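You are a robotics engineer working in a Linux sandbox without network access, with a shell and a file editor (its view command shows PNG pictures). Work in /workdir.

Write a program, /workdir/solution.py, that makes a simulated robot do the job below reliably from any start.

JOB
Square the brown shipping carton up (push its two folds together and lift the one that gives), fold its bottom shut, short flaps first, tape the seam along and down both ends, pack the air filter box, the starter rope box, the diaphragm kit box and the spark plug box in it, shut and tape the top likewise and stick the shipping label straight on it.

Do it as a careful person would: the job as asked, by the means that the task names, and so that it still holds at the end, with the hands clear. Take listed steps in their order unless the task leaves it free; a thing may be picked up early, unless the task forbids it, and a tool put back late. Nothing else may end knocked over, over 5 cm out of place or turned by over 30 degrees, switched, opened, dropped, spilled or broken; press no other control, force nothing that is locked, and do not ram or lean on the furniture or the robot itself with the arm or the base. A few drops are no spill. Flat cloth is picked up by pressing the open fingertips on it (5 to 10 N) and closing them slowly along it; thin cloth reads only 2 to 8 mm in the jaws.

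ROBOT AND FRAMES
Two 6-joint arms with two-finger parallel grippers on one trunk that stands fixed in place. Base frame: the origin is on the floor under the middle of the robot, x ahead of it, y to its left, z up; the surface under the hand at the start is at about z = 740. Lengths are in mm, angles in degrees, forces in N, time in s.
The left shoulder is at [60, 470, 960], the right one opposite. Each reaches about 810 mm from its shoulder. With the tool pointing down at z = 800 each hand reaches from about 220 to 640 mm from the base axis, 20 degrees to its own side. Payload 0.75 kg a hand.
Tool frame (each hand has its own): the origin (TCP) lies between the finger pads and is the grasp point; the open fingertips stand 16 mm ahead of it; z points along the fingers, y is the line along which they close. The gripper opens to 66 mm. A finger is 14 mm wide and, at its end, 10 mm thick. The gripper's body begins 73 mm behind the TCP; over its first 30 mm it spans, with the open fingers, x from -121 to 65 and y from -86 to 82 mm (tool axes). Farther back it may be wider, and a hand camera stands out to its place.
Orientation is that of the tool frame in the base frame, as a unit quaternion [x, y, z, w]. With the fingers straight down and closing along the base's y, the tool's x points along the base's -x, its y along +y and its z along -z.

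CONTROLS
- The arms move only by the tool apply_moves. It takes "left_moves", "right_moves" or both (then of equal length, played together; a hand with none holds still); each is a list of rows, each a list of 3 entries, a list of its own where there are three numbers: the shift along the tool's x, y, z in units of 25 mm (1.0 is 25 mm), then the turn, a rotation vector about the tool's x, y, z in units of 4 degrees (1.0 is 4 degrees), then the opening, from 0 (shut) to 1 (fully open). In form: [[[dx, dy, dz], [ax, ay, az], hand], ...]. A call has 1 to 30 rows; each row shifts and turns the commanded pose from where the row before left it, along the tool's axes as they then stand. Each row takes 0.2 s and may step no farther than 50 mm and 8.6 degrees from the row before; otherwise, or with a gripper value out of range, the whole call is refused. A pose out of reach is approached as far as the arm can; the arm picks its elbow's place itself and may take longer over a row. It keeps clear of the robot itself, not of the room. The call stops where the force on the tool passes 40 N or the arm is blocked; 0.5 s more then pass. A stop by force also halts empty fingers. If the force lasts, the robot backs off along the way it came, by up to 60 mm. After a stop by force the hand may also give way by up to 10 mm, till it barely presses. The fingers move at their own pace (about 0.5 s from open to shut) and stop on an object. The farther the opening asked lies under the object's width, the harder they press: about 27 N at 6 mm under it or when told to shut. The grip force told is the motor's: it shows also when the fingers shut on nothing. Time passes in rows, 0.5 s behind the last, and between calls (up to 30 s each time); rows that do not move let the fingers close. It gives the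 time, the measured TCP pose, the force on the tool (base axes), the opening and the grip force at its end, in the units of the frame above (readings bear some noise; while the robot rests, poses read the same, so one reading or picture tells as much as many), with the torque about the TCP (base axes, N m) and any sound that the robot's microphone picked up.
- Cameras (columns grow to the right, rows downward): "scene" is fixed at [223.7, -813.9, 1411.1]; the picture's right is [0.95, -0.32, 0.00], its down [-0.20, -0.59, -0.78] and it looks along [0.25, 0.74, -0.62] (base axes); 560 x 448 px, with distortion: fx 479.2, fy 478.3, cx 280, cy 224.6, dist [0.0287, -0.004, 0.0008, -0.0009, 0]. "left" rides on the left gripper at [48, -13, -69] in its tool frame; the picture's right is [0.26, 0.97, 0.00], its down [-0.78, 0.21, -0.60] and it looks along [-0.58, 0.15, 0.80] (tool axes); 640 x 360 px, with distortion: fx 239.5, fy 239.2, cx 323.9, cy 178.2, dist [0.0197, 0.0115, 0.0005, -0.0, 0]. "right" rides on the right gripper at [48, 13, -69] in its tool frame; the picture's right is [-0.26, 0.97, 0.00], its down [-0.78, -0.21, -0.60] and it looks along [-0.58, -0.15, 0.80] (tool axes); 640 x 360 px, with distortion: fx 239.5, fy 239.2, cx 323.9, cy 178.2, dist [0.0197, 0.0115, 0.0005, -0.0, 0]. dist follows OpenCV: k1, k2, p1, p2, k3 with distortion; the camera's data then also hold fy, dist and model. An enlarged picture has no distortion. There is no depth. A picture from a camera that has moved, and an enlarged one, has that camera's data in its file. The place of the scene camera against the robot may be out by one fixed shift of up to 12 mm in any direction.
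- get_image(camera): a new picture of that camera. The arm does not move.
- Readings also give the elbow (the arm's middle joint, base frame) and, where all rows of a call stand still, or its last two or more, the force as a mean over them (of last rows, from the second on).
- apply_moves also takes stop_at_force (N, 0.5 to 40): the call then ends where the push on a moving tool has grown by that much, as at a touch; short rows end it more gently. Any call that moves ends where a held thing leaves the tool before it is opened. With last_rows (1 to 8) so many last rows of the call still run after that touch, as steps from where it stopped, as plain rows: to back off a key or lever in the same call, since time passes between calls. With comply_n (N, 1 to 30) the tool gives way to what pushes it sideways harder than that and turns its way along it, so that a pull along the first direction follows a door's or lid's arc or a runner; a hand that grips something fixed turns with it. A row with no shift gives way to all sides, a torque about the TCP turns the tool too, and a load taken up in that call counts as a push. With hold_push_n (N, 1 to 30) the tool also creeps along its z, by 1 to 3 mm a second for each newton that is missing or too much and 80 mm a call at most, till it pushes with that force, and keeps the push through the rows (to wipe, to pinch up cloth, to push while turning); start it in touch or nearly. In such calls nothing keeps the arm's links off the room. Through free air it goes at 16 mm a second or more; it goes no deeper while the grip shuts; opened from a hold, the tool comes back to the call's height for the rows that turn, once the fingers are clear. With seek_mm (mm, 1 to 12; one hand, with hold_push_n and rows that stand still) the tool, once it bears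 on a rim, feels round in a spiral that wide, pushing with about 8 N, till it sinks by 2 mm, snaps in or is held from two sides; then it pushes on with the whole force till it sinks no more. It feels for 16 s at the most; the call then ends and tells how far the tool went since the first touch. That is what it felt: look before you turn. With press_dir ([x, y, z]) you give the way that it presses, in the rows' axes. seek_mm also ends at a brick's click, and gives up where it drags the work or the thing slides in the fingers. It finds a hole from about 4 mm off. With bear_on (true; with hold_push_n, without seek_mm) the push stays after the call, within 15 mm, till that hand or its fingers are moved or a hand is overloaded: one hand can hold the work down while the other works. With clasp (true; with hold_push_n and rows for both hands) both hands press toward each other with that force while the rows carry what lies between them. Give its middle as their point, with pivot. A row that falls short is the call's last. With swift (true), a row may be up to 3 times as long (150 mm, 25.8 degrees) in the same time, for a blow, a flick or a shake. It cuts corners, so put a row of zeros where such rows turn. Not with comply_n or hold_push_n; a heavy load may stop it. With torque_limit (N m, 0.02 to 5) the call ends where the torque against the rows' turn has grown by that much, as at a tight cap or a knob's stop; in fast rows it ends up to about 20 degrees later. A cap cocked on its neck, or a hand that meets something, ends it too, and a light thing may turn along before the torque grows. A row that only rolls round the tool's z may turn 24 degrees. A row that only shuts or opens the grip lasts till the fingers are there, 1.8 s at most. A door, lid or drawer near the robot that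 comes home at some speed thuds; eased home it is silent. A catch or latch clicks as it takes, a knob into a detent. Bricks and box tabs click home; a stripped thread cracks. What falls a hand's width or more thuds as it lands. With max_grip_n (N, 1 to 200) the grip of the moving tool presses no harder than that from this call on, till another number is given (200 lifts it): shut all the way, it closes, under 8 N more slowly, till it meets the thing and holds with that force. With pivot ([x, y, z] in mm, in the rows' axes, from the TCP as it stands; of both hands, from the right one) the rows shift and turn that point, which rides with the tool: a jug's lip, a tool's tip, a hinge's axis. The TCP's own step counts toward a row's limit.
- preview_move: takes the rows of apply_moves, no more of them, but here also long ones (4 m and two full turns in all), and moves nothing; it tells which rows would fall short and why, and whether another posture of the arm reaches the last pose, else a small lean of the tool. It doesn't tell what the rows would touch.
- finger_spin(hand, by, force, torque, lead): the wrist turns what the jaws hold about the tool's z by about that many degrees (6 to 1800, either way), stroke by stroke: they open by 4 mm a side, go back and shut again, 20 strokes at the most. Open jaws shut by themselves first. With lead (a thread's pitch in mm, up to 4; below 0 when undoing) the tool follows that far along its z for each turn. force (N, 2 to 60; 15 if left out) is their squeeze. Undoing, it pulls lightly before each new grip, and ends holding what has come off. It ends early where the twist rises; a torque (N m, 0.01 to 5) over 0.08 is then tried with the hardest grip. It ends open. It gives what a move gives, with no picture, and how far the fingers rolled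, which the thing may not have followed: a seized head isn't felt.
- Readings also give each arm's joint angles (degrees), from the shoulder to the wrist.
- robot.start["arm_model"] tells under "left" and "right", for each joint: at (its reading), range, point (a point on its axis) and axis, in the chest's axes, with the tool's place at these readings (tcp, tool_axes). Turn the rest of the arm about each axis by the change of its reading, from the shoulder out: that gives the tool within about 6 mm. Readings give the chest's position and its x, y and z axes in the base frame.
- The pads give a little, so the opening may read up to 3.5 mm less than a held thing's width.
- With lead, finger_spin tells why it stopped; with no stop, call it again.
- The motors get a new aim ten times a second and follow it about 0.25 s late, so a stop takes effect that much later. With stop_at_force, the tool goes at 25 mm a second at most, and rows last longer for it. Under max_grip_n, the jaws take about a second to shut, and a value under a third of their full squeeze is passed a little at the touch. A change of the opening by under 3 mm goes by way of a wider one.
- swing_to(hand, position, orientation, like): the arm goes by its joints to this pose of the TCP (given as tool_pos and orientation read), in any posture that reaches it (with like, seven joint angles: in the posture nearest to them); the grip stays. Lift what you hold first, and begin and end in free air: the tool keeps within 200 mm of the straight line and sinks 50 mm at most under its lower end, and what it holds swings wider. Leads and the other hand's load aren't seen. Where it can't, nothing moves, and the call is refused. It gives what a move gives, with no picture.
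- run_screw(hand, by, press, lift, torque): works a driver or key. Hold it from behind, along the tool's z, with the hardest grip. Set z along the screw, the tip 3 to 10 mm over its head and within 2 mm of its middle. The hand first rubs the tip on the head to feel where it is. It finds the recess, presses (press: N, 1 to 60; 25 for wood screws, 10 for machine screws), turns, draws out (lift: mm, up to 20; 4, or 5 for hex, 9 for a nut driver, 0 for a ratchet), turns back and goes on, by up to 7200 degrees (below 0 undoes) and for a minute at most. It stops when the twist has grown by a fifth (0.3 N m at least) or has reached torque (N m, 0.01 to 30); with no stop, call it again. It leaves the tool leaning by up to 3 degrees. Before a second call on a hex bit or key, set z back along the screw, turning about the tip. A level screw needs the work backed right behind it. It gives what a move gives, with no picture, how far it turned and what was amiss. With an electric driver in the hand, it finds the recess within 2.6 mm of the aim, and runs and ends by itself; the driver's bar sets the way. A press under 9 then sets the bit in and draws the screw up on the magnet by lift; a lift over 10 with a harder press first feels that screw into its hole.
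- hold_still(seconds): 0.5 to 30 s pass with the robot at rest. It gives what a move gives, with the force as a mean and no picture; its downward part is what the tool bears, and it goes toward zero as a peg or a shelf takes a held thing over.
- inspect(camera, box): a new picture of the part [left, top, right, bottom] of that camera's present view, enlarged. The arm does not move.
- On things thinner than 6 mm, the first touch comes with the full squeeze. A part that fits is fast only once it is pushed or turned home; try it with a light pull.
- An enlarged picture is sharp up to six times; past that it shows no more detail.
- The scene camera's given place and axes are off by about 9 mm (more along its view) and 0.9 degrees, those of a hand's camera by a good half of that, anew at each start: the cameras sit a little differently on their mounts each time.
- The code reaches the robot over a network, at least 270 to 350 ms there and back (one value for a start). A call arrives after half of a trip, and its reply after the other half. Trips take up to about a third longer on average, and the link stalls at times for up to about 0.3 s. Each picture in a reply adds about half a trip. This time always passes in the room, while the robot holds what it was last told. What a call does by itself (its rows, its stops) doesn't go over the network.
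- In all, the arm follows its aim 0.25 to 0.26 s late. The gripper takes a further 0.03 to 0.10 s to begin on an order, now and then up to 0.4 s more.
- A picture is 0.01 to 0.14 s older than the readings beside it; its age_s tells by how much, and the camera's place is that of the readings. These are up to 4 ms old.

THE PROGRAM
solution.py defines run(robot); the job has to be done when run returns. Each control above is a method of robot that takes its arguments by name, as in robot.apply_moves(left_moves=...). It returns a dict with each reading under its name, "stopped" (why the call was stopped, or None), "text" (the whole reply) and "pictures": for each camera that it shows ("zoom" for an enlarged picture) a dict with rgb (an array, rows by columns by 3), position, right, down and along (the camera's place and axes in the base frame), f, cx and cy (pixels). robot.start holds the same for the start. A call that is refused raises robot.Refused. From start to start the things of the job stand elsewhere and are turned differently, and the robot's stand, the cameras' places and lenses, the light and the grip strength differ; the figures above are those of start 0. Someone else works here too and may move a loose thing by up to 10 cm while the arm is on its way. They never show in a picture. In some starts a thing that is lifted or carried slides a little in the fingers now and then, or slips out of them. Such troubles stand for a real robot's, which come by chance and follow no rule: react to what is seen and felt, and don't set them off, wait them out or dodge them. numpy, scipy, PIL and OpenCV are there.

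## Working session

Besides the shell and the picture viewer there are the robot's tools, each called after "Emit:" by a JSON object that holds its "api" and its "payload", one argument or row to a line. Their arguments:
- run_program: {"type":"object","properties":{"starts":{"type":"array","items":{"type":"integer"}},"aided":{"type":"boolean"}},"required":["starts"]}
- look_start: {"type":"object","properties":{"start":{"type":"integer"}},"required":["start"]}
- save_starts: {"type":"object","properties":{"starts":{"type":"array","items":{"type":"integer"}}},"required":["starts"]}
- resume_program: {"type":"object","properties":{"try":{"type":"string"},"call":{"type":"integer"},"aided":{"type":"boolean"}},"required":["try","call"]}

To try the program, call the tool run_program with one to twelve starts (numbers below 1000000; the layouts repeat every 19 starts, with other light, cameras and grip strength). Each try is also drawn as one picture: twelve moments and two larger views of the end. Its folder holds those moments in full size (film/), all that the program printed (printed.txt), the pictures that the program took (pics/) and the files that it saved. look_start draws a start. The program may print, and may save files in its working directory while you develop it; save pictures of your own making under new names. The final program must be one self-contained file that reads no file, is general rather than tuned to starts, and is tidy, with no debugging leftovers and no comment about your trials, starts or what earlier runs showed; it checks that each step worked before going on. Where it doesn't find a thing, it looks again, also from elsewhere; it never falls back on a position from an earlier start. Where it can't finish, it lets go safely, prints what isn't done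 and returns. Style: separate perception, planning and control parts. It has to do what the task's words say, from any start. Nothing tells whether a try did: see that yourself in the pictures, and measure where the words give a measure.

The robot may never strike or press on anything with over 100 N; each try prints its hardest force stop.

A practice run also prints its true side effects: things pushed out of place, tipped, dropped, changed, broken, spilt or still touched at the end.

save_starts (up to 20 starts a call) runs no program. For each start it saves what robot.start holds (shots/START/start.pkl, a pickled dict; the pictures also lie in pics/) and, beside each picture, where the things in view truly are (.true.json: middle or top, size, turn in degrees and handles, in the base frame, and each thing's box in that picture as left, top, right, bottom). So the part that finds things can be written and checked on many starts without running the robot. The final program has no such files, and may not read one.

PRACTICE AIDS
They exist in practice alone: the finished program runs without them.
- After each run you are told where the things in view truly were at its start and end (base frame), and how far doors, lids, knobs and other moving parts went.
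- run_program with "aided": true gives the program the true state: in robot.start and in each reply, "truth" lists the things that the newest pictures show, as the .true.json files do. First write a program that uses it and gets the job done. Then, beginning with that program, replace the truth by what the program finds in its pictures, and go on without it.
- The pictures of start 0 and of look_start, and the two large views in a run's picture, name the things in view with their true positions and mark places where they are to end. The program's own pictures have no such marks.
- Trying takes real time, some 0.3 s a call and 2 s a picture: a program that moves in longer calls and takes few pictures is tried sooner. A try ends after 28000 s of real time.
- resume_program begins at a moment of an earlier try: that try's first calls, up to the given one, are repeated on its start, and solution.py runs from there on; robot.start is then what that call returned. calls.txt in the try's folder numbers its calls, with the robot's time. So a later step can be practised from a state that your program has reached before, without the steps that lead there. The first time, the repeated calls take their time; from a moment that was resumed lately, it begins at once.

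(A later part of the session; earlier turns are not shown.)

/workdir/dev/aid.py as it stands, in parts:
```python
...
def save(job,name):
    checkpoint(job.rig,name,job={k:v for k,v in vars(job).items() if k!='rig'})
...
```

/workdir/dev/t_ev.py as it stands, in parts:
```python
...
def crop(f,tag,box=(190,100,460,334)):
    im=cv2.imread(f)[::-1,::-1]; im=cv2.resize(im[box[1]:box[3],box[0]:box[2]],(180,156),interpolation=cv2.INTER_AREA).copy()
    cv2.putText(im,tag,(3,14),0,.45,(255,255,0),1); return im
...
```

View /workdir/runs/082_start220/film.png

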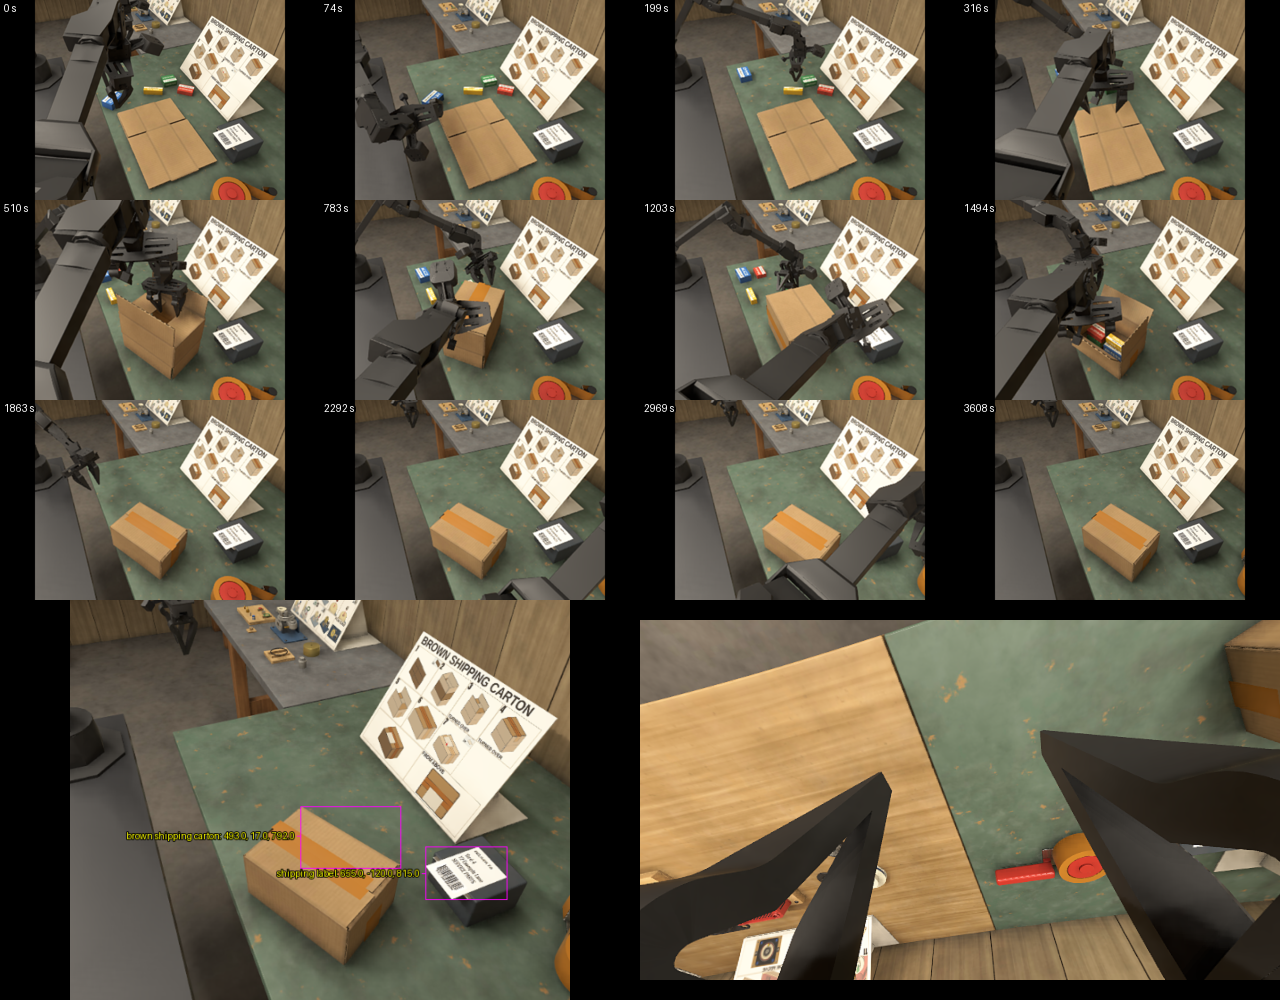

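```bash
cd /workdir; cat runs/082_start220/printed.txt | cut -c1-200 | uniq -c | head -80; grep -n "def " src/e_plan.py src/f_job.py | cut -c1-150
```

```text
      8 Mishap: the tape gun has slid in the fingers.
      1 Mishap: stopped in row 26 (right hand): the held thing left the tool; the commanded pose is now the measured one.
      6 Mishap: there is no way to grip the fallen tape gun.
      1 Mishap: stopped in row 17 (right hand): the force on the tool passed its limit at 40 N (the readings are from after the stop); the commanded pose is now the measured one.
     28 Mishap: there is no way to grip the fallen tape gun.
      1 Not done (there is no way to grip the fallen tape gun): shutting and taping the top; sticking the label on; getting the hands clear.
src/e_plan.py:7:def tip_at(point, axes):
src/e_plan.py:12:def leaning(way, lean, x):
src/e_plan.py:17:def gripper_points(opening):
src/e_plan.py:26:def arm_balls(hand, q, opening, load=()):
src/e_plan.py:35:def trunk_room(arm, q):
src/e_plan.py:46:    def __init__(self, blocks, arms=()):
src/e_plan.py:52:    def distances(self, points):
src/e_plan.py:57:    def off(self, points):
src/e_plan.py:61:    def lets_pass(self, before, after, margin):
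src/e_plan.py:65:    def clearance(self, arm, q, opening=None, table=True):
src/e_plan.py:75:def lifted(arm, q, by):
src/e_plan.py:89:def rest_posture(hand):
src/e_plan.py:93:def route(arm, goal, space, margin=30.0, opening=None):
src/e_plan.py:95:    def clearance(q):
src/e_plan.py:98:    def track_via(*stations):
src/e_plan.py:102:    def candidates():
src/e_plan.py:121:    def shortfall(q, before):
src/e_plan.py:145:def camera_mount(hand):
src/e_plan.py:150:def looking_at(hand, target, distance, azimuth, dip, roll=0.0, high=0.0):
src/e_plan.py:166:def calibration_postures(arm, middle):
src/e_plan.py:185:def viewpoints(arm, target, distance, azimuth, dip, space, high=12.0):
src/e_plan.py:207:def flat_level(x):
src/e_plan.py:211:def sliding(hand, y):
src/e_plan.py:217:def plan_sliding(arm, flats, space):
src/e_plan.py:219:    def room(hold):
src/e_plan.py:226:def on_end_wall(side, corner, radius, off):
src/e_plan.py:232:def bracing(corner, back=0.0):
src/e_plan.py:241:def raising(corner, back=0.0, lean=26.0):
src/e_plan.py:248:def corner_past_square(height):
src/e_plan.py:254:def raising_room(arms, flat, space):
src/e_plan.py:270:def flat_passes(flat, place, space):
src/e_plan.py:276:def plan_raising(arms, flat, space):
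src/e_plan.py:302:def carry_path(carton, goal):
src/e_plan.py:311:def turning_spots(space):
src/e_plan.py:318:def clasp_way(path):
src/e_plan.py:324:def clasp_pose(hand, carton, middle, around, pitch, way=X):
src/e_plan.py:334:def track_room(track):
src/e_plan.py:340:def plan_clasp(arm, carton, path, space):
src/e_plan.py:377:def on_flap(out, angle, radius, off=CARD / 2, along=0.0):
src/e_plan.py:384:def folding_left(angle):
src/e_plan.py:390:def holding_short(depth):
src/e_plan.py:395:def folding_right(angle):
src/e_plan.py:400:def folding_near(angle):
src/e_plan.py:407:def folding_far(angle):
src/e_plan.py:414:def holding_aside():
src/e_plan.py:420:def spreading(hand, angle):
src/e_plan.py:426:def gun_grip(lean, x, depth=8.0, turn=0.0):
src/e_plan.py:442:def gun_at(x, z, tilt, skew=0.0):
src/e_plan.py:447:def wall_tilts(at, grip, space):
src/e_plan.py:455:def plan_taping(arm, at, grip, tilts=(PLAIN_TILT,)):
src/e_plan.py:458:    def reaches(places, like, tilt, skew):
src/e_plan.py:469:def can_seal(arms, at, grip):
src/e_plan.py:479:def plan_sealing(arms, roll, flaps, grip, space):
src/e_plan.py:497:def seam_points(first, last):
src/e_plan.py:501:def leg_points(out):
src/e_plan.py:505:def gun_exit(q):
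src/e_plan.py:516:def gun_points():
src/e_plan.py:524:def first_posture(arm, path, space, opening):
src/e_plan.py:534:def plan_gun_grip(arm, gun, wished, space):
src/e_plan.py:545:def plan_putting(arm, hold, wished, like):
src/e_plan.py:556:def plan_standing(arm, hold, home, space):
src/e_plan.py:567:def plan_tipping(arm, gun, space):
src/e_plan.py:592:def box_opening(half):
src/e_plan.py:596:def box_grips(arm, box, space, leans=UPRIGHT):
src/e_plan.py:613:def packing_blocks():
src/e_plan.py:619:def plan_parking(arm, half, grip, table, free, space, later):
src/e_plan.py:635:def off_shoulder(hand, point):
src/e_plan.py:639:def dragging(hand, box, way, shift, lean, steady=1.4):
src/e_plan.py:648:def shoving(hand, box, way, shift, lean):
src/e_plan.py:656:def plan_stroke(arm, touching, reach, box, space):
src/e_plan.py:661:    def room(tool):
src/e_plan.py:670:    def tool_for(way, shift):
src/e_plan.py:673:    def remoteness(shift):
src/e_plan.py:691:def packing_pose(half, end, level):
src/e_plan.py:704:def pinching(roll):
src/e_plan.py:710:def plan_pinch(arm, label, space):
src/e_plan.py:718:def peeling(label, roll):
src/e_plan.py:723:def laying(roll, x, height):
src/e_plan.py:728:def dabbing(x, height=0.0, lane=LABEL_LANE):
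src/f_job.py:18:    def __init__(self, rig):
src/f_job.py:23:    def blocks(self, *without):
src/f_job.py:36:    def gun_blocks(self):
src/f_job.py:39:    def space(self, *without, arms=False):
src/f_job.py:42:    def go(self, hand, goal, opening=None, like=UPRIGHT_WRIST):
src/f_job.py:54:    def rest(self, *hands):
src/f_job.py:59:    def look_at(self, hand, target, distance, dip=55, turn=0):
src/f_job.py:70:    def search(self, what, find, targets, hands, distance):
src/f_job.py:79:    def calibrate_arms(self):
src/f_job.py:99:    def survey(self):
src/f_job.py:109:        def nearest(find, place=lambda found: found.pos):
src/f_job.py:128:    def see_box(self, name, view=None):
src/f_job.py:137:    def see_flat(self):
src/f_job.py:138:        def find(view):
src/f_job.py:144:    def see_carton(self, hands=HANDS):
src/f_job.py:155:    def see_gun(self):
src/f_job.py:158:    def see_fallen_gun(self):
src/f_job.py:160:        def spot(view):
src/f_job.py:164:        def find(view):
src/f_job.py:175:    def expect_carton(self, *hands):
src/f_job.py:190:def planned(plan, purpose):
src/f_job.py:199:    def __init__(self, rig):
src/f_job.py:205:    def holds(self, hand, width):
src/f_job.py:210:    def take_box(self, name, choose):
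src/f_job.py:239:    def let_box_go(self, opening):
src/f_job.py:245:    def put_box_down(self, keep_free=()):
src/f_job.py:263:    def drag_box(self, hand, start, end, way):
src/f_job.py:273:    def shove_box(self, hand, start, end, way):
src/f_job.py:277:    def fetch_box(self, name, rather_shove):
src/f_job.py:302:    def park_box(self, name, keep_free=()):
src/f_job.py:304:        def choose(box):
src/f_job.py:313:    def clear_boxes(self):
src/f_job.py:338:    def pack(self, name):
src/f_job.py:346:        def over(half):
src/f_job.py:350:        def choose(box):
src/f_job.py:374:    def is_packed(self, name):
src/f_job.py:378:    def lose_box(self, name, half):
src/f_job.py:386:    def slide_flat(self, place):
src/f_job.py:400:    def place_flat(self):
src/f_job.py:413:    def press_folds(self, front, *stages, step=20.0, lean=26.0):
src/f_job.py:425:    def reach_folds(self, front, corner, back):
src/f_job.py:430:    def lift_fold(self, lean, force):
src/f_job.py:448:    def bend_past_square(self):
src/f_job.py:450:        def stage(corner):
src/f_job.py:470:    def square_up(self):
src/f_job.py:497:    def carry(self, x, y, yaw, roll):
src/f_job.py:506:        def stations(poses, back=0.0, force=0.0, way=clasp_way(path)):
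src/f_job.py:523:    def bring(self, x, y, yaw, roll):
src/f_job.py:529:    def bring_to_seal(self, roll):
src/f_job.py:543:    def turn_round(self):
src/f_job.py:552:    def turn_upright(self):
src/f_job.py:561:    def shut_short_flaps(self):
src/f_job.py:574:    def shut_long_flaps(self, holding):
src/f_job.py:579:        def stroke(folding, out, first, force):
src/f_job.py:599:    def spread_long_flaps(self):
src/f_job.py:612:    def hold_gun(self, hold):
src/f_job.py:617:    def forget_gun(self, place):
src/f_job.py:622:    def choose_grip(self):
src/f_job.py:627:    def gun_slip(self):
src/f_job.py:640:    def lift_gun(self, grip, like=UPRIGHT_WRIST):
src/f_job.py:655:    def put_gun_down(self, wished, like=UPRIGHT_WRIST):
src/f_job.py:674:    def return_gun(self):
src/f_job.py:698:    def take_gun(self, ready):
src/f_job.py:714:    def rolling(self, x, z, tilt, skew=0.0, push=np.zeros(3)):
src/f_job.py:720:    def roller(self):
src/f_job.py:723:    def start_strip(self, tilt, skew):
src/f_job.py:743:    def tape_right_end(self, tilt, skew, press, width):
src/f_job.py:747:        def edge():
src/f_job.py:756:    def tape_right_half(self, skew):
src/f_job.py:764:    def tape_left_half(self, top):
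src/f_job.py:771:    def tape_left_end(self, tilt):
src/f_job.py:775:        def roll_to(x, z):
src/f_job.py:798:    def leave_lid(self):
src/f_job.py:804:    def withdraw_gun(self):
src/f_job.py:810:    def raise_gun(self):
src/f_job.py:815:    def tape_seam(self, bare):
src/f_job.py:837:    def bare_stretches(self):
src/f_job.py:843:        def lid_lacks(first, last):
src/f_job.py:846:        def wall_lacks(hand, out):
src/f_job.py:857:    def lay_strip(self, bare):
src/f_job.py:867:    def seal(self, roll):
src/f_job.py:888:    def peel_label(self):
src/f_job.py:905:    def dab(self, places, lane=LABEL_LANE, stay=False):
src/f_job.py:913:    def lay_label(self):
src/f_job.py:917:        def held(*places):
src/f_job.py:936:    def stick_label(self):
src/f_job.py:945:    def check_label(self):
src/f_job.py:955:    def free_hand(self, hand):
src/f_job.py:971:    def recover(self):
src/f_job.py:986:    def persist(self, step, recover=None, tries=6):
src/f_job.py:1000:    def let_go(self, hand):
src/f_job.py:1013:    def steps(self):
src/f_job.py:1028:def run(robot):
```

```bash
cd /workdir; mkdir -p v; python3 -c "
from PIL import Image, ImageDraw
ks=[213,214,215,216,217,218,219,221,222]
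sheet=Image.new('RGB',(1500,1200))
for i,k in enumerate(ks):
    im=Image.open(f'runs/082_start{k}/film.png').convert('RGB').crop((70,600,570,1000))
    ImageDraw.Draw(im).text((5,5),str(k),fill='yellow')
    sheet.paste(im,((i%3)*500,(i//3)*400))
sheet.save('v/ends082.png')"; sed -n 422,590p src/e_plan.py
```

```text
    s = SIDE[hand]
    return tip_at(on_flap(s * Y, angle, 58, -np.interp(angle, (-60, 0), (5, 7))), leaning(s * X, 45, -s * X))


def gun_grip(lean, x, depth=8.0, turn=0.0):
    """A grip across the handle, in the gun's axes: from the hub's side, or turned by 180 from the other."""
    return Pose((x, HANDLE[1], 0), rot_x(turn)) @ Pose(-depth * UP, rot_y(lean) @ POINTING_DOWN)


# Weak fingers have to hold the gun nearer to its weight, where the roll lets only their tips get at the handle.
# They can only press along the handle, so at the right wall they tilt the gun further.
FIRM_GRIP, WEAK_GRIP, FIRM_SQUEEZE = gun_grip(12, -52), gun_grip(13, -39, -6), 24.5
PLAIN_TILT, STEEP_TILTS = -25.0, (-52.0, -46.0, -40.0, -33.0)
ROLLER_SIDE, ROLLER_LID, TAPE_LEG = END + ROLLER_RADIUS, LID + ROLLER_RADIUS, 48.0
STRIP_START = LID - TAPE_LEG + 5
BEFORE_WALL = (ROLLER_SIDE + 30, STRIP_START + 20), (ROLLER_SIDE + 18, STRIP_START)
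SEALING_SPOT, SEALING_DRIFTS = (420, -28, -62), (Pose(), Pose((2, 5, 0), rot_z(-1)))
TAPING_START, TAPING_END = vec(30, 20, 110, -165, 55, 20), vec(70, 60, 60, -100, 90, -100)


def gun_at(x, z, tilt, skew=0.0):
    """The gun with its roller's axis at (x, 0, z), travelling to the left; at tilt 0 it points straight down."""
    return Pose((x, 0, z), rot_z(skew) @ axes_from(-Y, x=X * sind(tilt) - UP * cosd(tilt))) @ Pose(-ROLLER)


def wall_tilts(at, grip, space):
    """The tilts at which the gun may roll up the right wall, the best first."""
    tools = np.concatenate([gun_points(), grip @ gripper_points(2 * HANDLE_HALF[1])])
    steep = [tilt for tilt in (() if grip is FIRM_GRIP else STEEP_TILTS)
             if all(space.off(at @ gun_at(ROLLER_SIDE + off, STRIP_START, tilt) @ tools).min() > 2 for off in (0, 18))]
    return [*steep, PLAIN_TILT]


def plan_taping(arm, at, grip, tilts=(PLAIN_TILT,)):
    """The first of the tilts and the least skew with which the arm gets the gun up the right wall,
    and the most tilt with which it gets it down the left one; or None."""
    def reaches(places, like, tilt, skew):
        track = [arm.solve(at @ gun_at(x, z, tilt, skew) @ grip, like, room=3) for x, z in places]
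        return all(q is not None and np.abs(q - like).max() < 90 and trunk_room(arm, q) > 0 for q in track)

    up = (*BEFORE_WALL, (ROLLER_SIDE - 5, STRIP_START - 4), (ROLLER_SIDE - 5, ROLLER_LID + 8))
    down = ((-ROLLER_SIDE - 5, LID - TAPE_LEG + 8), (-ROLLER_SIDE + 4, LID - TAPE_LEG + 8), (-ROLLER_SIDE - 5, LID))
    first = next((way for way in itertools.product(tilts, range(0, -13, -1)) if reaches(up, TAPING_START, *way)), None)
    last = next((tilt for tilt in range(52, 43, -2) if reaches(down, TAPING_END, tilt, 0)), None)
    return first and last and (*first, last)


def can_seal(arms, at, grip):
    """Whether both arms reach for shutting and taping the carton that stands so."""
    holds = [arms["left"].solve(at @ pose, UPRIGHT_WRIST) for pose in (holding_short(18), folding_far(90), holding_aside())]
    if not all(q is not None and q[ELBOW] > 29 for q in holds) or plan_taping(arms["right"], at, grip) is None:
        return False
    fold = [at @ folding_right(-18).shifted(35 * UP), *(at @ folding_right(angle) for angle in range(-18, 103, 20))]
    start = arms["right"].solve(fold[0], UPRIGHT_WRIST)
    return start is not None and arms["right"].trace(fold, start) is not None


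def plan_sealing(arms, roll, flaps, grip, space):
    """The place and turn at which to shut and tape the carton: with room round it, and well within both arms' reach."""
    clasp = clasp_pose("right", Carton(Pose()), (0, 12), 90, 45).shifted(30 * X) @ gripper_points(CLASP_OPENING)
    tools = np.concatenate([clasp, gun_at(*BEFORE_WALL[1], PLAIN_TILT) @ gun_points()])
    best, most = None, 0.0
    for x, y, yaw in sorted(itertools.product(range(388, 437, 8), range(-44, 5, 8), (-58, -60, -62, -64)),
                            key=lambda spot: np.abs(np.subtract(spot, SEALING_SPOT) * (1, 1, 3)).sum()):
        carton = Carton.resting(x, y, yaw, roll, flaps)
        room = min(space.off(carton.rim()).min(), space.off(carton.standing @ tools).min() + 8, 28)
        if room > most:
            strays = [Pose(carton.pose.pos + size * np.r_[way[:2], 0], rot_z(yaw + 0.45 * size * way[2]))
                      for size in (3, 6, 9) for way in corners(np.ones(3))]
            room *= np.mean([can_seal(arms, at, grip) for at in strays])
        if room > most:
            best, most = (x, y, yaw), room
    return best


def seam_points(first, last):
    return np.linspace((first, 0, LID), (last, 0, LID), int(abs(last - first)) // 5)


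def leg_points(out):
    return np.linspace(END * out + (LID - 7) * UP, END * out + (LID - 28) * UP, 8)


def gun_exit(q):
    """Postures that bring the gun back from the left wall.

    There the shoulder is too weak to lift it, so the elbow lifts it and the wrist folds it in first.
    """
    raised = vec(q[0], q[1], 30, q[3], q[4], q[5])
    level = vec(q[0], q[1], 30, q[3], q[4] + 15, -140)
    folded = vec(q[0] - 5, q[1], 36, -113, 122, -140)
    return [raised, level, folded, folded + vec(-10, -25, 20, 0, 0, 0), vec(35, 15, 95, -110, 70, -110)]


def gun_points():
    """Points on the tape gun's outside."""
    turns = np.linspace(0, 360, 10, endpoint=False)
    rings = [middle + (radius * cosd(a), radius * sind(a), z) for middle, radius in ((ROLL, ROLL_RADIUS), (ROLLER, ROLLER_RADIUS))
             for a in turns for z in (-29, 29)]
    return np.concatenate([rings, HANDLE + corners(HANDLE_HALF)])


def first_posture(arm, path, space, opening):
    """A posture from which the arm follows the path with ease and touches nothing, or None."""
    for start in postures(arm.hand, path[0]):
        track = arm.trace(line(path[0], *path, step=40), start, room=4)
        if (track and track_room(track) > 10 and min(q[ELBOW] for q in track) > 36 and
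                min(space.clearance(arm, q, opening) for q in track) > 0):
            return track[0]
    return None


def plan_gun_grip(arm, gun, wished, space):
    """A grip on the fallen gun with the posture to begin in, or None. One that lies on its hub is taken from the other side."""
    turn = 180 if gun.rot[2, 2] < -0.7 else 0
    grips = [gun_grip(lean, x, 10, turn) for lean, x in ((12, -62), (-8, -62), (30, -62), (-28, -72), (-42, -85))]
    for grip in grips if turn else [wished, *grips]:
        posture = first_posture(arm, [(gun @ grip).advanced(-70), gun @ grip, (gun @ grip).shifted(110 * UP)], space, FULL_OPENING)
        if posture is not None:
            return grip, posture
    return None


def plan_putting(arm, hold, wished, like):
    """The wished place, or the nearest one to it, at which the arm can set down the gun that it holds so; or None."""
    for turn, shift in itertools.product((0, -8, 8, -16, 16, -40, 40, -80, 80), ((0, 0, 0), (-12, 0, 0), (-18, 15, 0))):
        place = Pose(wished.pos + shift, rot_z(turn) @ wished.rot)
        tool = place @ hold.inv()
        start = arm.solve(tool.shifted(90 * UP), like)
        if start is not None and arm.trace(line(tool.shifted(90 * UP), tool, step=15), start) is not None:
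            return place, start
    return None


def plan_standing(arm, hold, home, space):
    """Where near its home the gun that is held from behind can be stood on its edge, with room to tip it over; or None."""
    for shift, yaw in itertools.product(((40, 0, 0), (0, 0, 0), (40, 60, 0), (40, -60, 0)), (90, 60, 120, 30, 150, 0, 180)):
        gun = on_table(*(home.pos + shift)[:2], yaw) @ GUN_RESTS[2]
        tool, fallen = gun @ hold.inv(), gun @ gun_points() - 130 * gun.rot[:, 2]
        posture = first_posture(arm, [tool.shifted(90 * UP), tool, tool.advanced(-70)], space, 50)
        if posture is not None and space.off(np.concatenate([gun @ gun_points(), fallen])).min() > 25:
            return gun, posture
    return None


def plan_tipping(arm, gun, space):
    """The poses with which the shut hand tips the standing gun over so that its hub is up, and the posture to begin in; or None."""
    way, top, ahead = -gun.rot[:, 2], gun @ ROLL + 40 * UP, unit(gun.rot[:, 0] * (1, 1, 0))
    for lean, turn, roll in itertools.product((25, 45), range(0, 360, 45), (1, -1)):
        start = tip_at(top - 52 * way, leaning(rot_z(turn) @ ahead, lean, roll * rot_z(turn) @ ahead))
        path = [start.shifted(70 * UP), start, start.shifted(23 * way), start.shifted(115 * way + 14 * UP),
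                start.shifted(90 * way + 90 * UP)]
        posture = first_posture(arm, [pose.shifted(-8 * way) for pose in path[:2]], space, 0)
        if posture is not None and first_posture(arm, path, Space([]), 0) is not None:
            return path, posture
    return None


# ======================================================================================
# Planning: the boxes
# ======================================================================================

GRIP_DEPTH, GRIP_SHIFT, FLOOR = 15.0, 10.0, CARD / 2 - SHORT_HINGE
UPRIGHT, ANY_LEAN = (0,), (0, -10, -20, -30)
DRAG_REACH, FULL_REACH, SHOVE_REACH = 712, 744, 750
PILE_END = dict(zip(BOXES, (1, -1, -1, 1)))
WORK_ZONE = Pose((355, 30, TABLE)), vec(200, 235, 100)
BRACING_LANE = Pose((-210, FOLD_LANE, 0)), vec(105, 40, 100)
```

View /workdir/v/ends082.png

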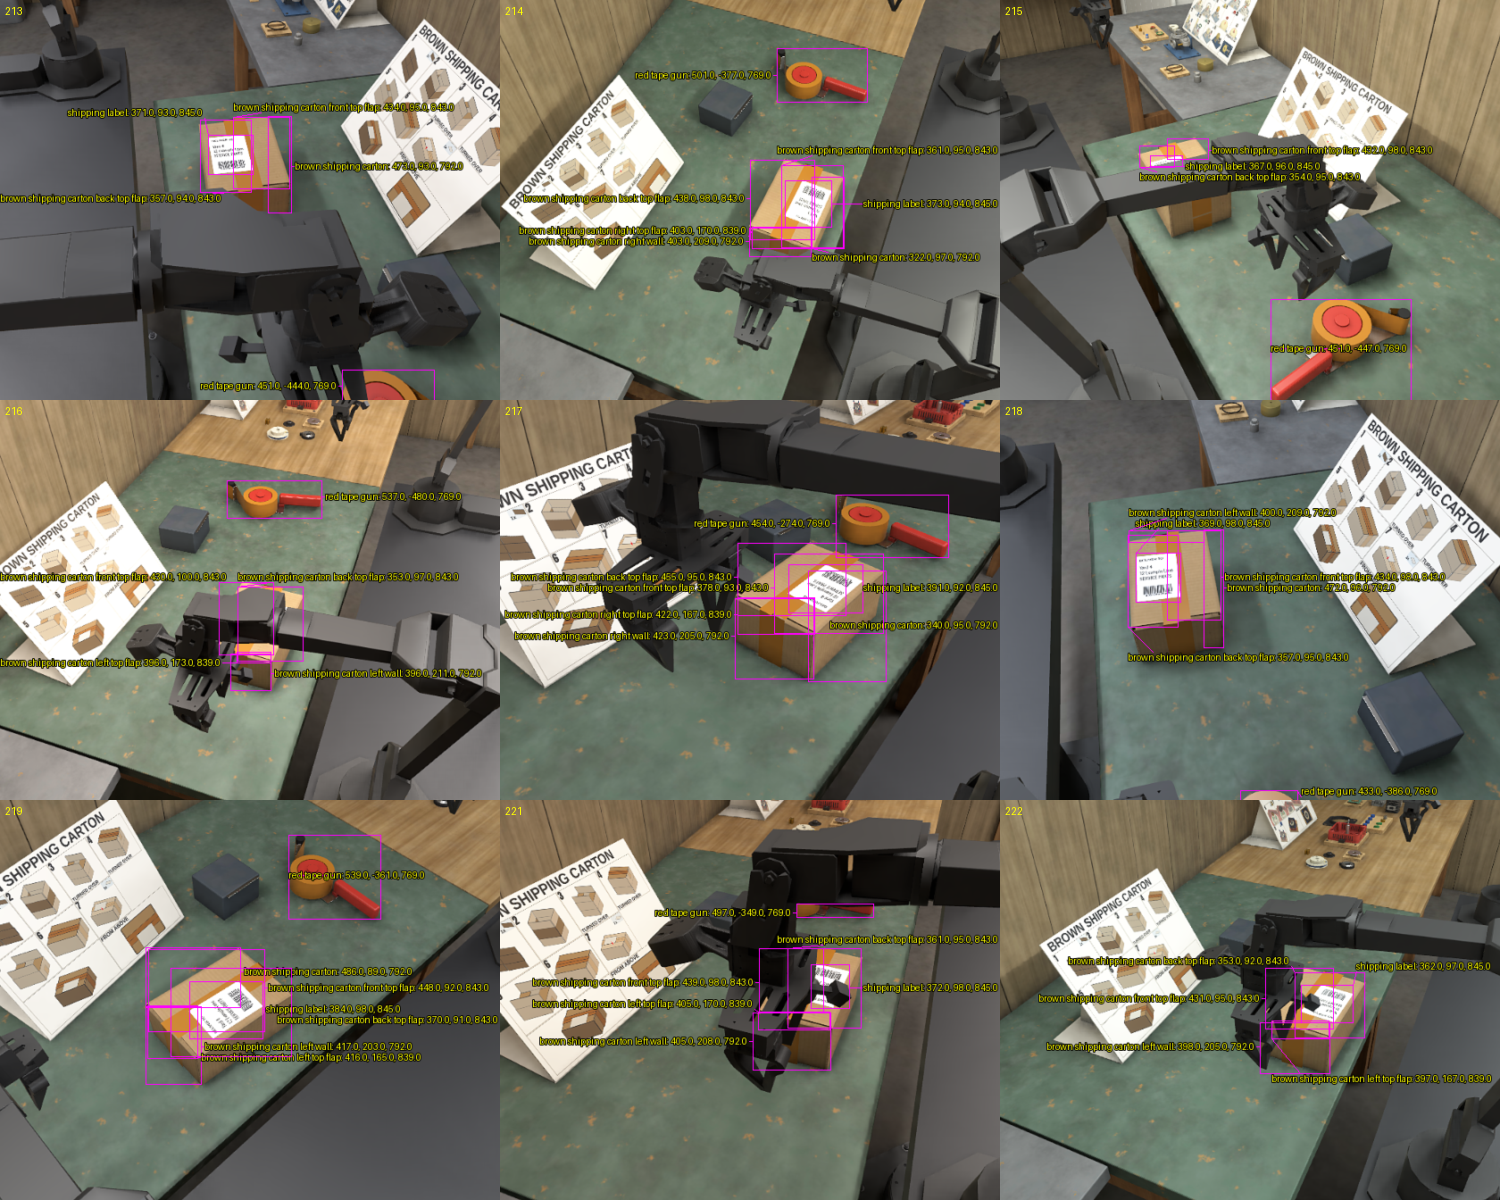

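```bash
cd /workdir; sed -n 15,78p src/f_job.py; sed -n 150,204p src/f_job.py; sed -n 608,714p src/f_job.py;  sed -n 795,1050p src/f_job.py
```

```text
class Bench:
    """What is known of the things on the table, and how the hands get about and look at them."""

    def __init__(self, rig):
        self.rig = rig
        self.table = self.bare = self.flat = self.carton = self.gun = self.label = None
        self.views, self.board, self.boxes, self.tumbled, self.guesses = [], [], {}, set(), []

    def blocks(self, *without):
        """Blocks for all things but the named ones."""
        blocks = {name: [box] for name, box in self.boxes.items()}
        blocks["board"] = self.board if self.table else UNSEEN
        if self.flat:
            blocks["flat"] = [(self.flat @ FLAT_BLOCK[0], FLAT_BLOCK[1])]
        if self.carton:
            blocks["carton"] = list(self.carton.panels().values())
        blocks["gun"] = self.gun_blocks()
        if self.label:
            blocks["feeder"] = [(self.label @ Pose(FEEDER), FEEDER_HALF), (self.label, LABEL_HALF)]
        return [block for name in blocks if name not in without for block in blocks[name]]

    def gun_blocks(self):
        return [(self.gun @ pose, half) for pose, half in GUN_BLOCKS] if self.gun else []

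    def space(self, *without, arms=False):
        return Space(self.blocks(*without), self.rig.arms.values() if arms else ())

    def go(self, hand, goal, opening=None, like=UPRIGHT_WRIST):
        """Takes a hand through free space to a pose or a posture."""
        arm = self.rig.arms[hand]
        posture = arm.solve(goal, like) if isinstance(goal, Pose) else goal
        if posture is None:
            raise Failure(f"the {hand} hand cannot reach {goal.pos.round()}")
        track = route(arm, posture, self.space(arms=True), opening=max(arm.opening, opening or 0))
        if track is None:
            raise NoWay(f"the {hand} hand has no free way to {arm.pose_at(posture).pos.round()}")
        arm.trim = np.zeros(6)
        self.rig.travel(hand, track, opening)

    def rest(self, *hands):
        for hand in hands:
            if np.abs(self.rig.arms[hand].aim - rest_posture(hand)).max() > 5:
                self.go(hand, rest_posture(hand))

    def look_at(self, hand, target, distance, dip=55, turn=0):
        """The hand's picture of the target; None if it holds something, or has no free place to take it from."""
        arm, azimuth = self.rig.arms[hand], bearing(target - shoulder(hand)) + turn
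        if len(arm.load):
            return None
        for posture in itertools.islice(viewpoints(arm, target, distance, azimuth, dip, self.space(arms=True)), 0, 9, 4):
            with contextlib.suppress(NoWay):
                self.go(hand, posture, FULL_OPENING)
                return self.rig.look(hand)
        return None

    def search(self, what, find, targets, hands, distance):
        """Looks at the targets from one place after another, till find makes something of a picture."""
        for (dip, turn, farther), target, hand in itertools.product(VIEWPOINTS, targets, hands):
            view = self.look_at(hand, target, farther * distance, dip, turn)
            found = view and find(view)
            if found:
                return found
        raise Failure(f"{what} was not found")

            if found:
                self.carton, self.guesses = found.reversed() if found.roll != -90 and found.pose.yaw > 0 else found, []
                return views
        raise Failure("the carton was not found")

    def see_gun(self):
        self.gun = self.search("the tape gun", functools.partial(find_gun, near=self.gun), [self.gun.pos], ("right",), 270)

    def see_fallen_gun(self):
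        """Looks about for the gun's red, and then finds its pose from afar and from near, each time in two pictures."""
        def spot(view):
            places = [place for place in red_places(view) if all(off_block(place, *box) > 30 for box in self.boxes.values())]
            return sorted(places, key=lambda place: np.linalg.norm(place - self.gun.pos))

        def find(view):
            views.append(view)
            return len(views) > 1 and find_fallen_gun(views[-2:], target)

        about = [vec(x, y, TABLE) for x, y in ((380, -600), (600, -620), (600, -350), (330, -300))]
        target = self.search("the tape gun", spot, [self.gun @ (HANDLE / 2), *about], ("right",), 400)[0]
        for distance in (380, 300):
            views = []
            self.gun = self.search("the tape gun", find, [target], ("right",), distance)
            target = self.gun @ (HANDLE / 2)

    def expect_carton(self, *hands):
        """Makes sure, from where the hands are, that the carton has not been moved."""
        if any(gone_from(self.rig.look(hand), self.carton.sure_parts()) for hand in hands):
            raise Failure("the carton is no longer where it was")


# ======================================================================================
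# The job: its steps
# ======================================================================================

DRAG_FORCE, SLIDE_FORCE, CLASP_FORCE, FOLD_FORCE, HOLD_FORCE = 8.0, 6.0, 12.0, 5.0, 16.0
FIRM_WALL_FORCES, WEAK_WALL_FORCES, SEAM_FORCE, DAB_FORCE = (6, 7.5, 9), (3, 4, 5, 6, 7, 8), 8.0, 6.0
GUN_WIDTH, PRY, MOST_PRY, LEAST_SLIP = 2 * HANDLE_HALF[1] + 2, 0.6, 2.0, 14.0


def planned(plan, purpose):
    if plan is None:
        raise Failure(f"there is no way to {purpose}")
    return plan


class Job(Bench):
    """The steps of the job. Each begins by looking, so that it can be tried again after a mishap."""

    def __init__(self, rig):
        super().__init__(rig)
        self.gun_home = self.taping_grip = self.gun_in_hand = self.gun_view = self.box_in_hand = self.label_roll = None
        self.overbend, self.slip_limit = OVERBEND, LEAST_SLIP
        self.piles = {1: FLOOR, -1: FLOOR}

        self.carton.set_upper(near=-35.0, far=-35.0)

    # ---- The tape gun ----

    def hold_gun(self, hold):
        arm = self.rig.right
        arm.contact, arm.load, arm.weight = hold @ ROLLER, hold @ gun_points(), (hold @ GUN_MASS_CENTRE, GUN_WEIGHT)
        self.gun, self.gun_in_hand = None, hold

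    def forget_gun(self, place):
        arm = self.rig.right
        arm.contact, arm.load, arm.weight = TIP * UP, (), None
        self.gun, self.gun_in_hand = place, None

    def choose_grip(self):
        """Feels how hard the fingers squeeze."""
        self.rig.grip("right", 0, rows=6)
        self.taping_grip = FIRM_GRIP if self.rig.right.squeeze > FIRM_SQUEEZE else WEAK_GRIP

    def gun_slip(self):
        """Looks at the gun in the hand and gives how far its roller has slid since the last look. If far, it notes its lie."""
        if not self.holds("right", GUN_WIDTH):
            raise Failure("the tape gun is not in the hand")
        view, before = self.rig.look("right"), self.gun_in_hand
        slip = slip_between(self.gun_view, view, before)
        if slip is not None and slip <= self.slip_limit:
            return slip
        hold = find_held_gun(view, before)
        self.gun_view = view
        self.hold_gun(hold or before)
        return slip or (np.linalg.norm(hold @ ROLLER - before @ ROLLER) if hold else 1.5 * LEAST_SLIP)

    def lift_gun(self, grip, like=UPRIGHT_WRIST):
        rig, tool = self.rig, self.gun @ grip
        self.go("right", tool.advanced(-70), FULL_OPENING, like)
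        rig.settle("right")
        if gone_from(rig.look("right"), [self.gun @ gun_reds()[0]]):
            raise Failure("the tape gun is no longer where it was")
        rig.move(right=[tool], step=15)
        rig.grip("right", 0, rows=5)
        if not self.holds("right", GUN_WIDTH):
            raise Failure("the tape gun was missed")
        self.hold_gun(grip.inv())
        self.gun_view = rig.look("right")
        rig.move(right=[tool.shifted(30 * UP)], step=10)
        rig.move(right=[tool.shifted(110 * UP)])

    def put_gun_down(self, wished, like=UPRIGHT_WRIST):
        """Sets the gun down as near to the wished place as its lie in the hand allows."""
        rig = self.rig
        self.gun_slip()
        for _ in range(3):
            hold = self.gun_in_hand
            place, posture = planned(plan_putting(rig.right, hold, wished, like), "put the tape gun down")
            self.go("right", posture)
            rig.settle("right")
            self.gun_slip()
            if self.gun_in_hand is hold:
                break
        tool = place @ self.gun_in_hand.inv()
        rig.move(right=[tool.shifted(15 * UP)])
        rig.move(right=[tool], step=4)
        self.forget_gun(place)
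        rig.grip("right", 50)
        rig.move(right=[tool.advanced(-70)], partly=True)

    def return_gun(self):
        """Gets the gun back to its place: from the hand, or from however it has fallen."""
        arm = self.rig.right
        for _ in range(8):
            if self.gun_in_hand and self.gun_in_hand.rot[2, 2] < 0:
                self.tumbled.add("gun")
                self.put_gun_down(self.gun_home)
                if self.gun.gap(self.gun_home)[1] < 20:
                    self.tumbled.discard("gun")
            elif self.gun_in_hand:
                self.put_gun_down(*planned(plan_standing(arm, self.gun_in_hand, self.gun_home, self.space(arms=True)),
                                           "stand the tape gun up"))
            if "gun" not in self.tumbled:
                return
            self.see_fallen_gun()
            grip = plan_gun_grip(arm, self.gun, self.taping_grip, self.space(arms=True))
            if grip or abs(self.gun.rot[2, 2]) > 0.7:
                self.lift_gun(*planned(grip, "grip the fallen tape gun"))
            else:
                path, posture = planned(plan_tipping(arm, self.gun, self.space(arms=True)), "lay the tape gun down")
                self.go("right", path[0], 0, posture)
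                self.rig.move(right=path, step=10)
        raise Failure("the tape gun does not come back to its place")

    def take_gun(self, ready):
        """Takes the gun with the grip that the taping needs, and brings the hand to that pose."""
        self.return_gun()
        self.see_gun()
        if not self.gun_home or self.gun_home.gap(self.gun)[0] > 35:
            self.gun_home = self.gun
        self.lift_gun(self.taping_grip)
        if self.gun_slip() <= self.slip_limit:
            self.go("right", ready, like=TAPING_START)
            if self.gun_slip() <= self.slip_limit:
                return self.hold_gun(self.taping_grip.inv())
        self.slip_limit += 3
        raise Failure("the tape gun has slid in the fingers")

    # ---- Tape ----

    def rolling(self, x, z, tilt, skew=0.0, push=np.zeros(3)):
        roll_to(wall, top - TAPE_LEG)
        roll_to(self.roller[0] - 4, top - TAPE_LEG)

    def leave_lid(self):
        """The left hand lets go of the flaps."""
        hold, axes = self.rig.left.goal, self.carton.standing.rot
        self.rig.move(left=[hold.shifted(axes @ by) for by in (vec(0, 0, 0), vec(0, 8, 10), vec(-15, 45, 45))], step=12)
        self.rest("left")

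    def withdraw_gun(self):
        """Takes the gun off the left wall, which cuts the tape."""
        arm = self.rig.right
        way = [arm.aim] + gun_exit(arm.aim)
        self.rig.play({"right": [q for a, b in zip(way, way[1:]) for q in joint_line("right", a, b, step=25)]})

    def raise_gun(self):
        """Takes the gun off the lid, which cuts the tape."""
        hold, axes = self.rig.right.goal, self.carton.standing.rot
        self.rig.move(right=[hold.shifted(axes @ by) for by in (vec(0, 0, 0), vec(5, 0, 25), vec(60, 0, 60))], step=10, partly=True)

    def tape_seam(self, bare):
        """Takes the gun, rolls a strip up the right wall and on over the bare stretches, and puts it back.

        Only a firm grip can press the gun against the left wall.
        """
        at, free, self.slip_limit = self.carton.standing, functools.partial(self.free_hand, "right"), LEAST_SLIP
        tilts = wall_tilts(at, self.taping_grip, self.space("carton", "gun"))
        first_tilt, skew, last_tilt = planned(plan_taping(self.rig.right, at, self.taping_grip, tilts),
                                              "get the tape gun round the carton")
        self.tape_right_end(first_tilt, skew, *self.persist(functools.partial(self.start_strip, first_tilt, skew), free))
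        top = self.tape_right_half(skew)
        if bare != {"right end"}:
            self.tape_left_half(top)
        if "left end" in bare and self.taping_grip is FIRM_GRIP:
            self.tape_left_end(last_tilt)
            self.leave_lid()
            self.withdraw_gun()
        else:
            self.raise_gun()
            self.leave_lid()
        self.persist(self.return_gun, free)

    def bare_stretches(self):
        """The stretches of the upper seam that lack tape. Each end reaches from 55 mm off the middle to 28 mm down its wall."""
        if self.carton.upper_angle("near") < 80:
            return {"left end", "middle", "right end"}
        views, at = self.see_carton(), self.carton.standing

        def lid_lacks(first, last):
            return lacks_tape(views, at @ seam_points(first, last), UP, at.rot @ Y, any)

        def wall_lacks(hand, out):
            points = at @ leg_points(out)
            turn = bearing(at.rot @ -out) - bearing(points[-1] - shoulder(hand))
            close = self.look_at(hand, points[-1], 230, 32, turn) or self.look_at(hand, points[-1], 300, 45, turn)
            self.rest(hand)
            return lacks_tape([close] if close else views, points, at.rot @ out, at.rot @ Y, all)

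        lacking = {"middle": lid_lacks(-55, 55), "left end": lid_lacks(-104, -55) or wall_lacks("left", -X),
                   "right end": lid_lacks(55, 104) or wall_lacks("right", X)}
        return {name for name in lacking if lacking[name]}

    def lay_strip(self, bare):
        """Folds and holds the flaps, tapes, and gives the stretches that are still bare."""
        untouched = self.carton.upper_angle("near") < 25
        if untouched:
            self.shut_short_flaps()
        self.shut_long_flaps(holding=untouched)
        self.see_carton(("right",))
        self.tape_seam(bare)
        return self.bare_stretches()

    def seal(self, roll):
        """Shuts and tapes the end that is up when the carton is rolled so.

        Where the strip does not get down the left wall, the carton is turned round for a second one.
        """
        if not self.taping_grip:
            self.choose_grip()
        self.see_carton()
        self.bring_to_seal(roll)
        bare = self.bare_stretches()
        if bare - {"left end"}:
            bare = self.lay_strip(bare)
        if bare == {"left end"}:
            self.turn_round()
            self.bring_to_seal(roll)
            bare = self.lay_strip({"right end"})
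        if bare:
            raise Failure("the tape is missing on the " + " and the ".join(sorted(bare)))

    # ---- The label ----

    def peel_label(self):
        rig, arm = self.rig, self.rig.right
        self.rest("left")
        self.label = self.search("the label", functools.partial(find_label, near=self.label.pos), [self.label.pos], ("right",), 250)
        roll, posture = planned(plan_pinch(arm, self.label, self.space("feeder")), "pinch the label")
        path = peeling(self.label, roll)
        self.go("right", path[0].advanced(-40), 50, like=posture)
        rig.settle("right")
        rig.move(right=path[:1], step=8)
        rig.grip("right", 0, rows=5)
        self.label_roll, arm.load = roll, HELD_LABEL
        rig.move(right=path[1:-1], step=5)
        rig.move(right=path[-1:], step=10)
        if find_label(rig.look("right"), near=self.label.pos):
            self.label_roll, arm.load = None, ()
            raise Failure("the label has not come off its backing")

    def dab(self, places, lane=LABEL_LANE, stay=False):
        """The left hand presses the label on at these places along the lid."""
        at, press, keys = self.carton.standing, -DAB_FORCE * UP, []
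        for x in places:
            up, down = at @ dabbing(x, 7, lane), at @ dabbing(x, 0, lane)
            keys += [up, up, down, (down, press), (down, press), down, up]
        self.rig.move(left=keys[:-2] if stay else keys)

    def lay_label(self):
        """The right hand lays the label along the lid, and the left one presses it on and takes it over."""
        rig, at = self.rig, self.carton.standing

        def held(*places):
            return [at @ laying(self.label_roll, x, height) for x, height in places]

        self.go("left", at @ dabbing(-130, 70), 40)
        self.go("right", held((35, 100))[0], like=rig.right.aim)
        rig.settle("right")
        self.expect_carton("left")
        rig.move(right=held((35, 66), (47, 45), (56, 18)), step=6)
        rig.move(left=[at @ dabbing(-48, 25)])
        rig.settle("left")
        self.dab((-48, -37, -26, -15, 5), stay=True)
        rig.grip("right", 10, rows=3)
        self.label_roll, rig.right.load, retreat = None, (), held((70, 18), (95, 22), (140, 70))
        rig.move(right=retreat[:2], step=5)
        rig.move(right=retreat[2:])
        rig.move(left=[at @ dabbing(5), at @ dabbing(5, 7), at @ dabbing(10, 20)])
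        self.dab(range(16, 53, 9))
        rig.move(left=[at @ dabbing(40, 30), at @ dabbing(-100, 90)], step=10)

    def stick_label(self):
        self.see_carton()
        if not self.label_roll:
            if np.abs(vec(*self.carton.pose.pos[:2], self.carton.pose.yaw) - LABELLING_SPOT).max() > 20:
                self.bring(*LABELLING_SPOT, 0)
            self.peel_label()
        self.lay_label()
        self.check_label()

    def check_label(self):
        self.see_carton()
        at = self.carton.standing
        lid = at @ (LID * UP)
        label = self.search("the label on the carton", functools.partial(find_label, near=lid, level=lid[2] + 2), [lid], HANDS, 280)
        if abs(wrap(label.yaw - at.yaw, 90)) > 6:
            raise Failure("the label is askew")

    # ---- Mishaps ----

    def free_hand(self, hand):
        """Gets a hand clear after a mishap. It keeps what it holds, and what it has lost is looked for under it."""
        rig, arm = self.rig, self.rig.arms[hand]
        if hand == "left" and self.box_in_hand and not self.holds("left", 2 * self.box_in_hand[1][1]):
            self.lose_box(*self.box_in_hand[:2])
        if hand == "right" and self.gun_in_hand and not self.holds("right", GUN_WIDTH):
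            gun = arm.pose @ self.gun_in_hand
            self.forget_gun(on_table(*gun.pos[:2], gun.yaw, GUN_LEVEL))
            self.tumbled.add("gun")
        if not (self.box_in_hand if hand == "left" else self.gun_in_hand or self.label_roll):
            arm.contact = TIP * UP
            rig.grip(hand, min(max(arm.opening, arm.width + 8), FULL_OPENING), rows=2)
        if self.space().clearance(arm, arm.aim) < 25 and arm.strain(arm.aim) < MOST_STRAIN:
            back = arm.goal.advanced(-15).shifted(10 * UP)
            rig.move(**{hand: [back, back.shifted(50 * UP)]}, step=10, partly=True)

    def recover(self):
        """Gets both hands clear after a mishap, with what they hold put down."""
        for hand in HANDS:
            with contextlib.suppress(Failure):
                self.free_hand(hand)
        if self.carton and self.carton.roll != -90:
            self.guesses += self.carton.sprung_back()
        if self.box_in_hand:
            self.put_box_down()
        self.rest("left")
        if self.gun_in_hand and self.rig.right.strain(self.rig.right.aim) >= MOST_STRAIN:
            self.withdraw_gun()
        self.return_gun()
        self.rest("right")

    def persist(self, step, recover=None, tries=6):
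        """Does a step, and after a mishap gets clear and tries it again."""
        for tries_left in reversed(range(tries)):
            try:
                return step()
            except MISHAPS as mishap:
                print(f"Mishap: {mishap}.")
                for _ in range(3):
                    with contextlib.suppress(*MISHAPS):
                        (recover or self.recover)()
                        break
                if not tries_left:
                    raise

    def let_go(self, hand):
        """Sets what a hand still holds down on whatever is under it, and takes the hand away."""
        rig, arm, space = self.rig, self.rig.arms[hand], self.space()
        if len(arm.load):
            way = [arm.goal.shifted(-depth * UP) for depth in range(0, 500, 5)]
            free = list(itertools.takewhile(lambda q: space.clearance(arm, q) > 0, arm.trace(way, partly=True)))
            with contextlib.suppress(Failure):
                rig.play({hand: [arm.aim] + free[::2] + free[-1:]})
            rig.grip(hand, FULL_OPENING)
            arm.load, arm.weight = (), None
            rig.move(**{hand: [arm.goal.advanced(-70)]}, partly=True)
        self.rest(hand)

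    def steps(self):
        """The job's steps in their order, each with what it gets done."""
        return [("calibrating the arms", self.calibrate_arms),
                ("finding the things", self.survey),
                ("making room", self.clear_boxes),
                ("squaring the carton up", self.square_up),
                ("shutting and taping the bottom", functools.partial(self.seal, 180)),
                ("turning the carton upright", self.turn_upright),
                ("opening the top wide", self.spread_long_flaps),
                *((f"packing the {name}", functools.partial(self.pack, name)) for name in BOXES),
                ("shutting and taping the top", functools.partial(self.seal, 0)),
                ("sticking the label on", self.stick_label),
                ("getting the hands clear", functools.partial(self.rest, *HANDS))]


def run(robot):
    job = Job(Rig(robot))
    steps = job.steps()
    for k, (_, step) in enumerate(steps):
        try:
            job.persist(step)
        except Exception as cause:
            for hand in HANDS:
                with contextlib.suppress(*MISHAPS):
                    job.let_go(hand)
            print(f"Not done ({cause}): " + "; ".join(name for name, _ in steps[k:]) + ".")
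            return
    print("Done: the carton is packed, taped and labelled.")
```

Emit:
{"api": "save_starts", "payload": {
  "starts": [220]
}}

```text
shots/220: start.pkl, pics/000_scene.true.json, pics/000_right.true.json, pics/000_left.true.json
```

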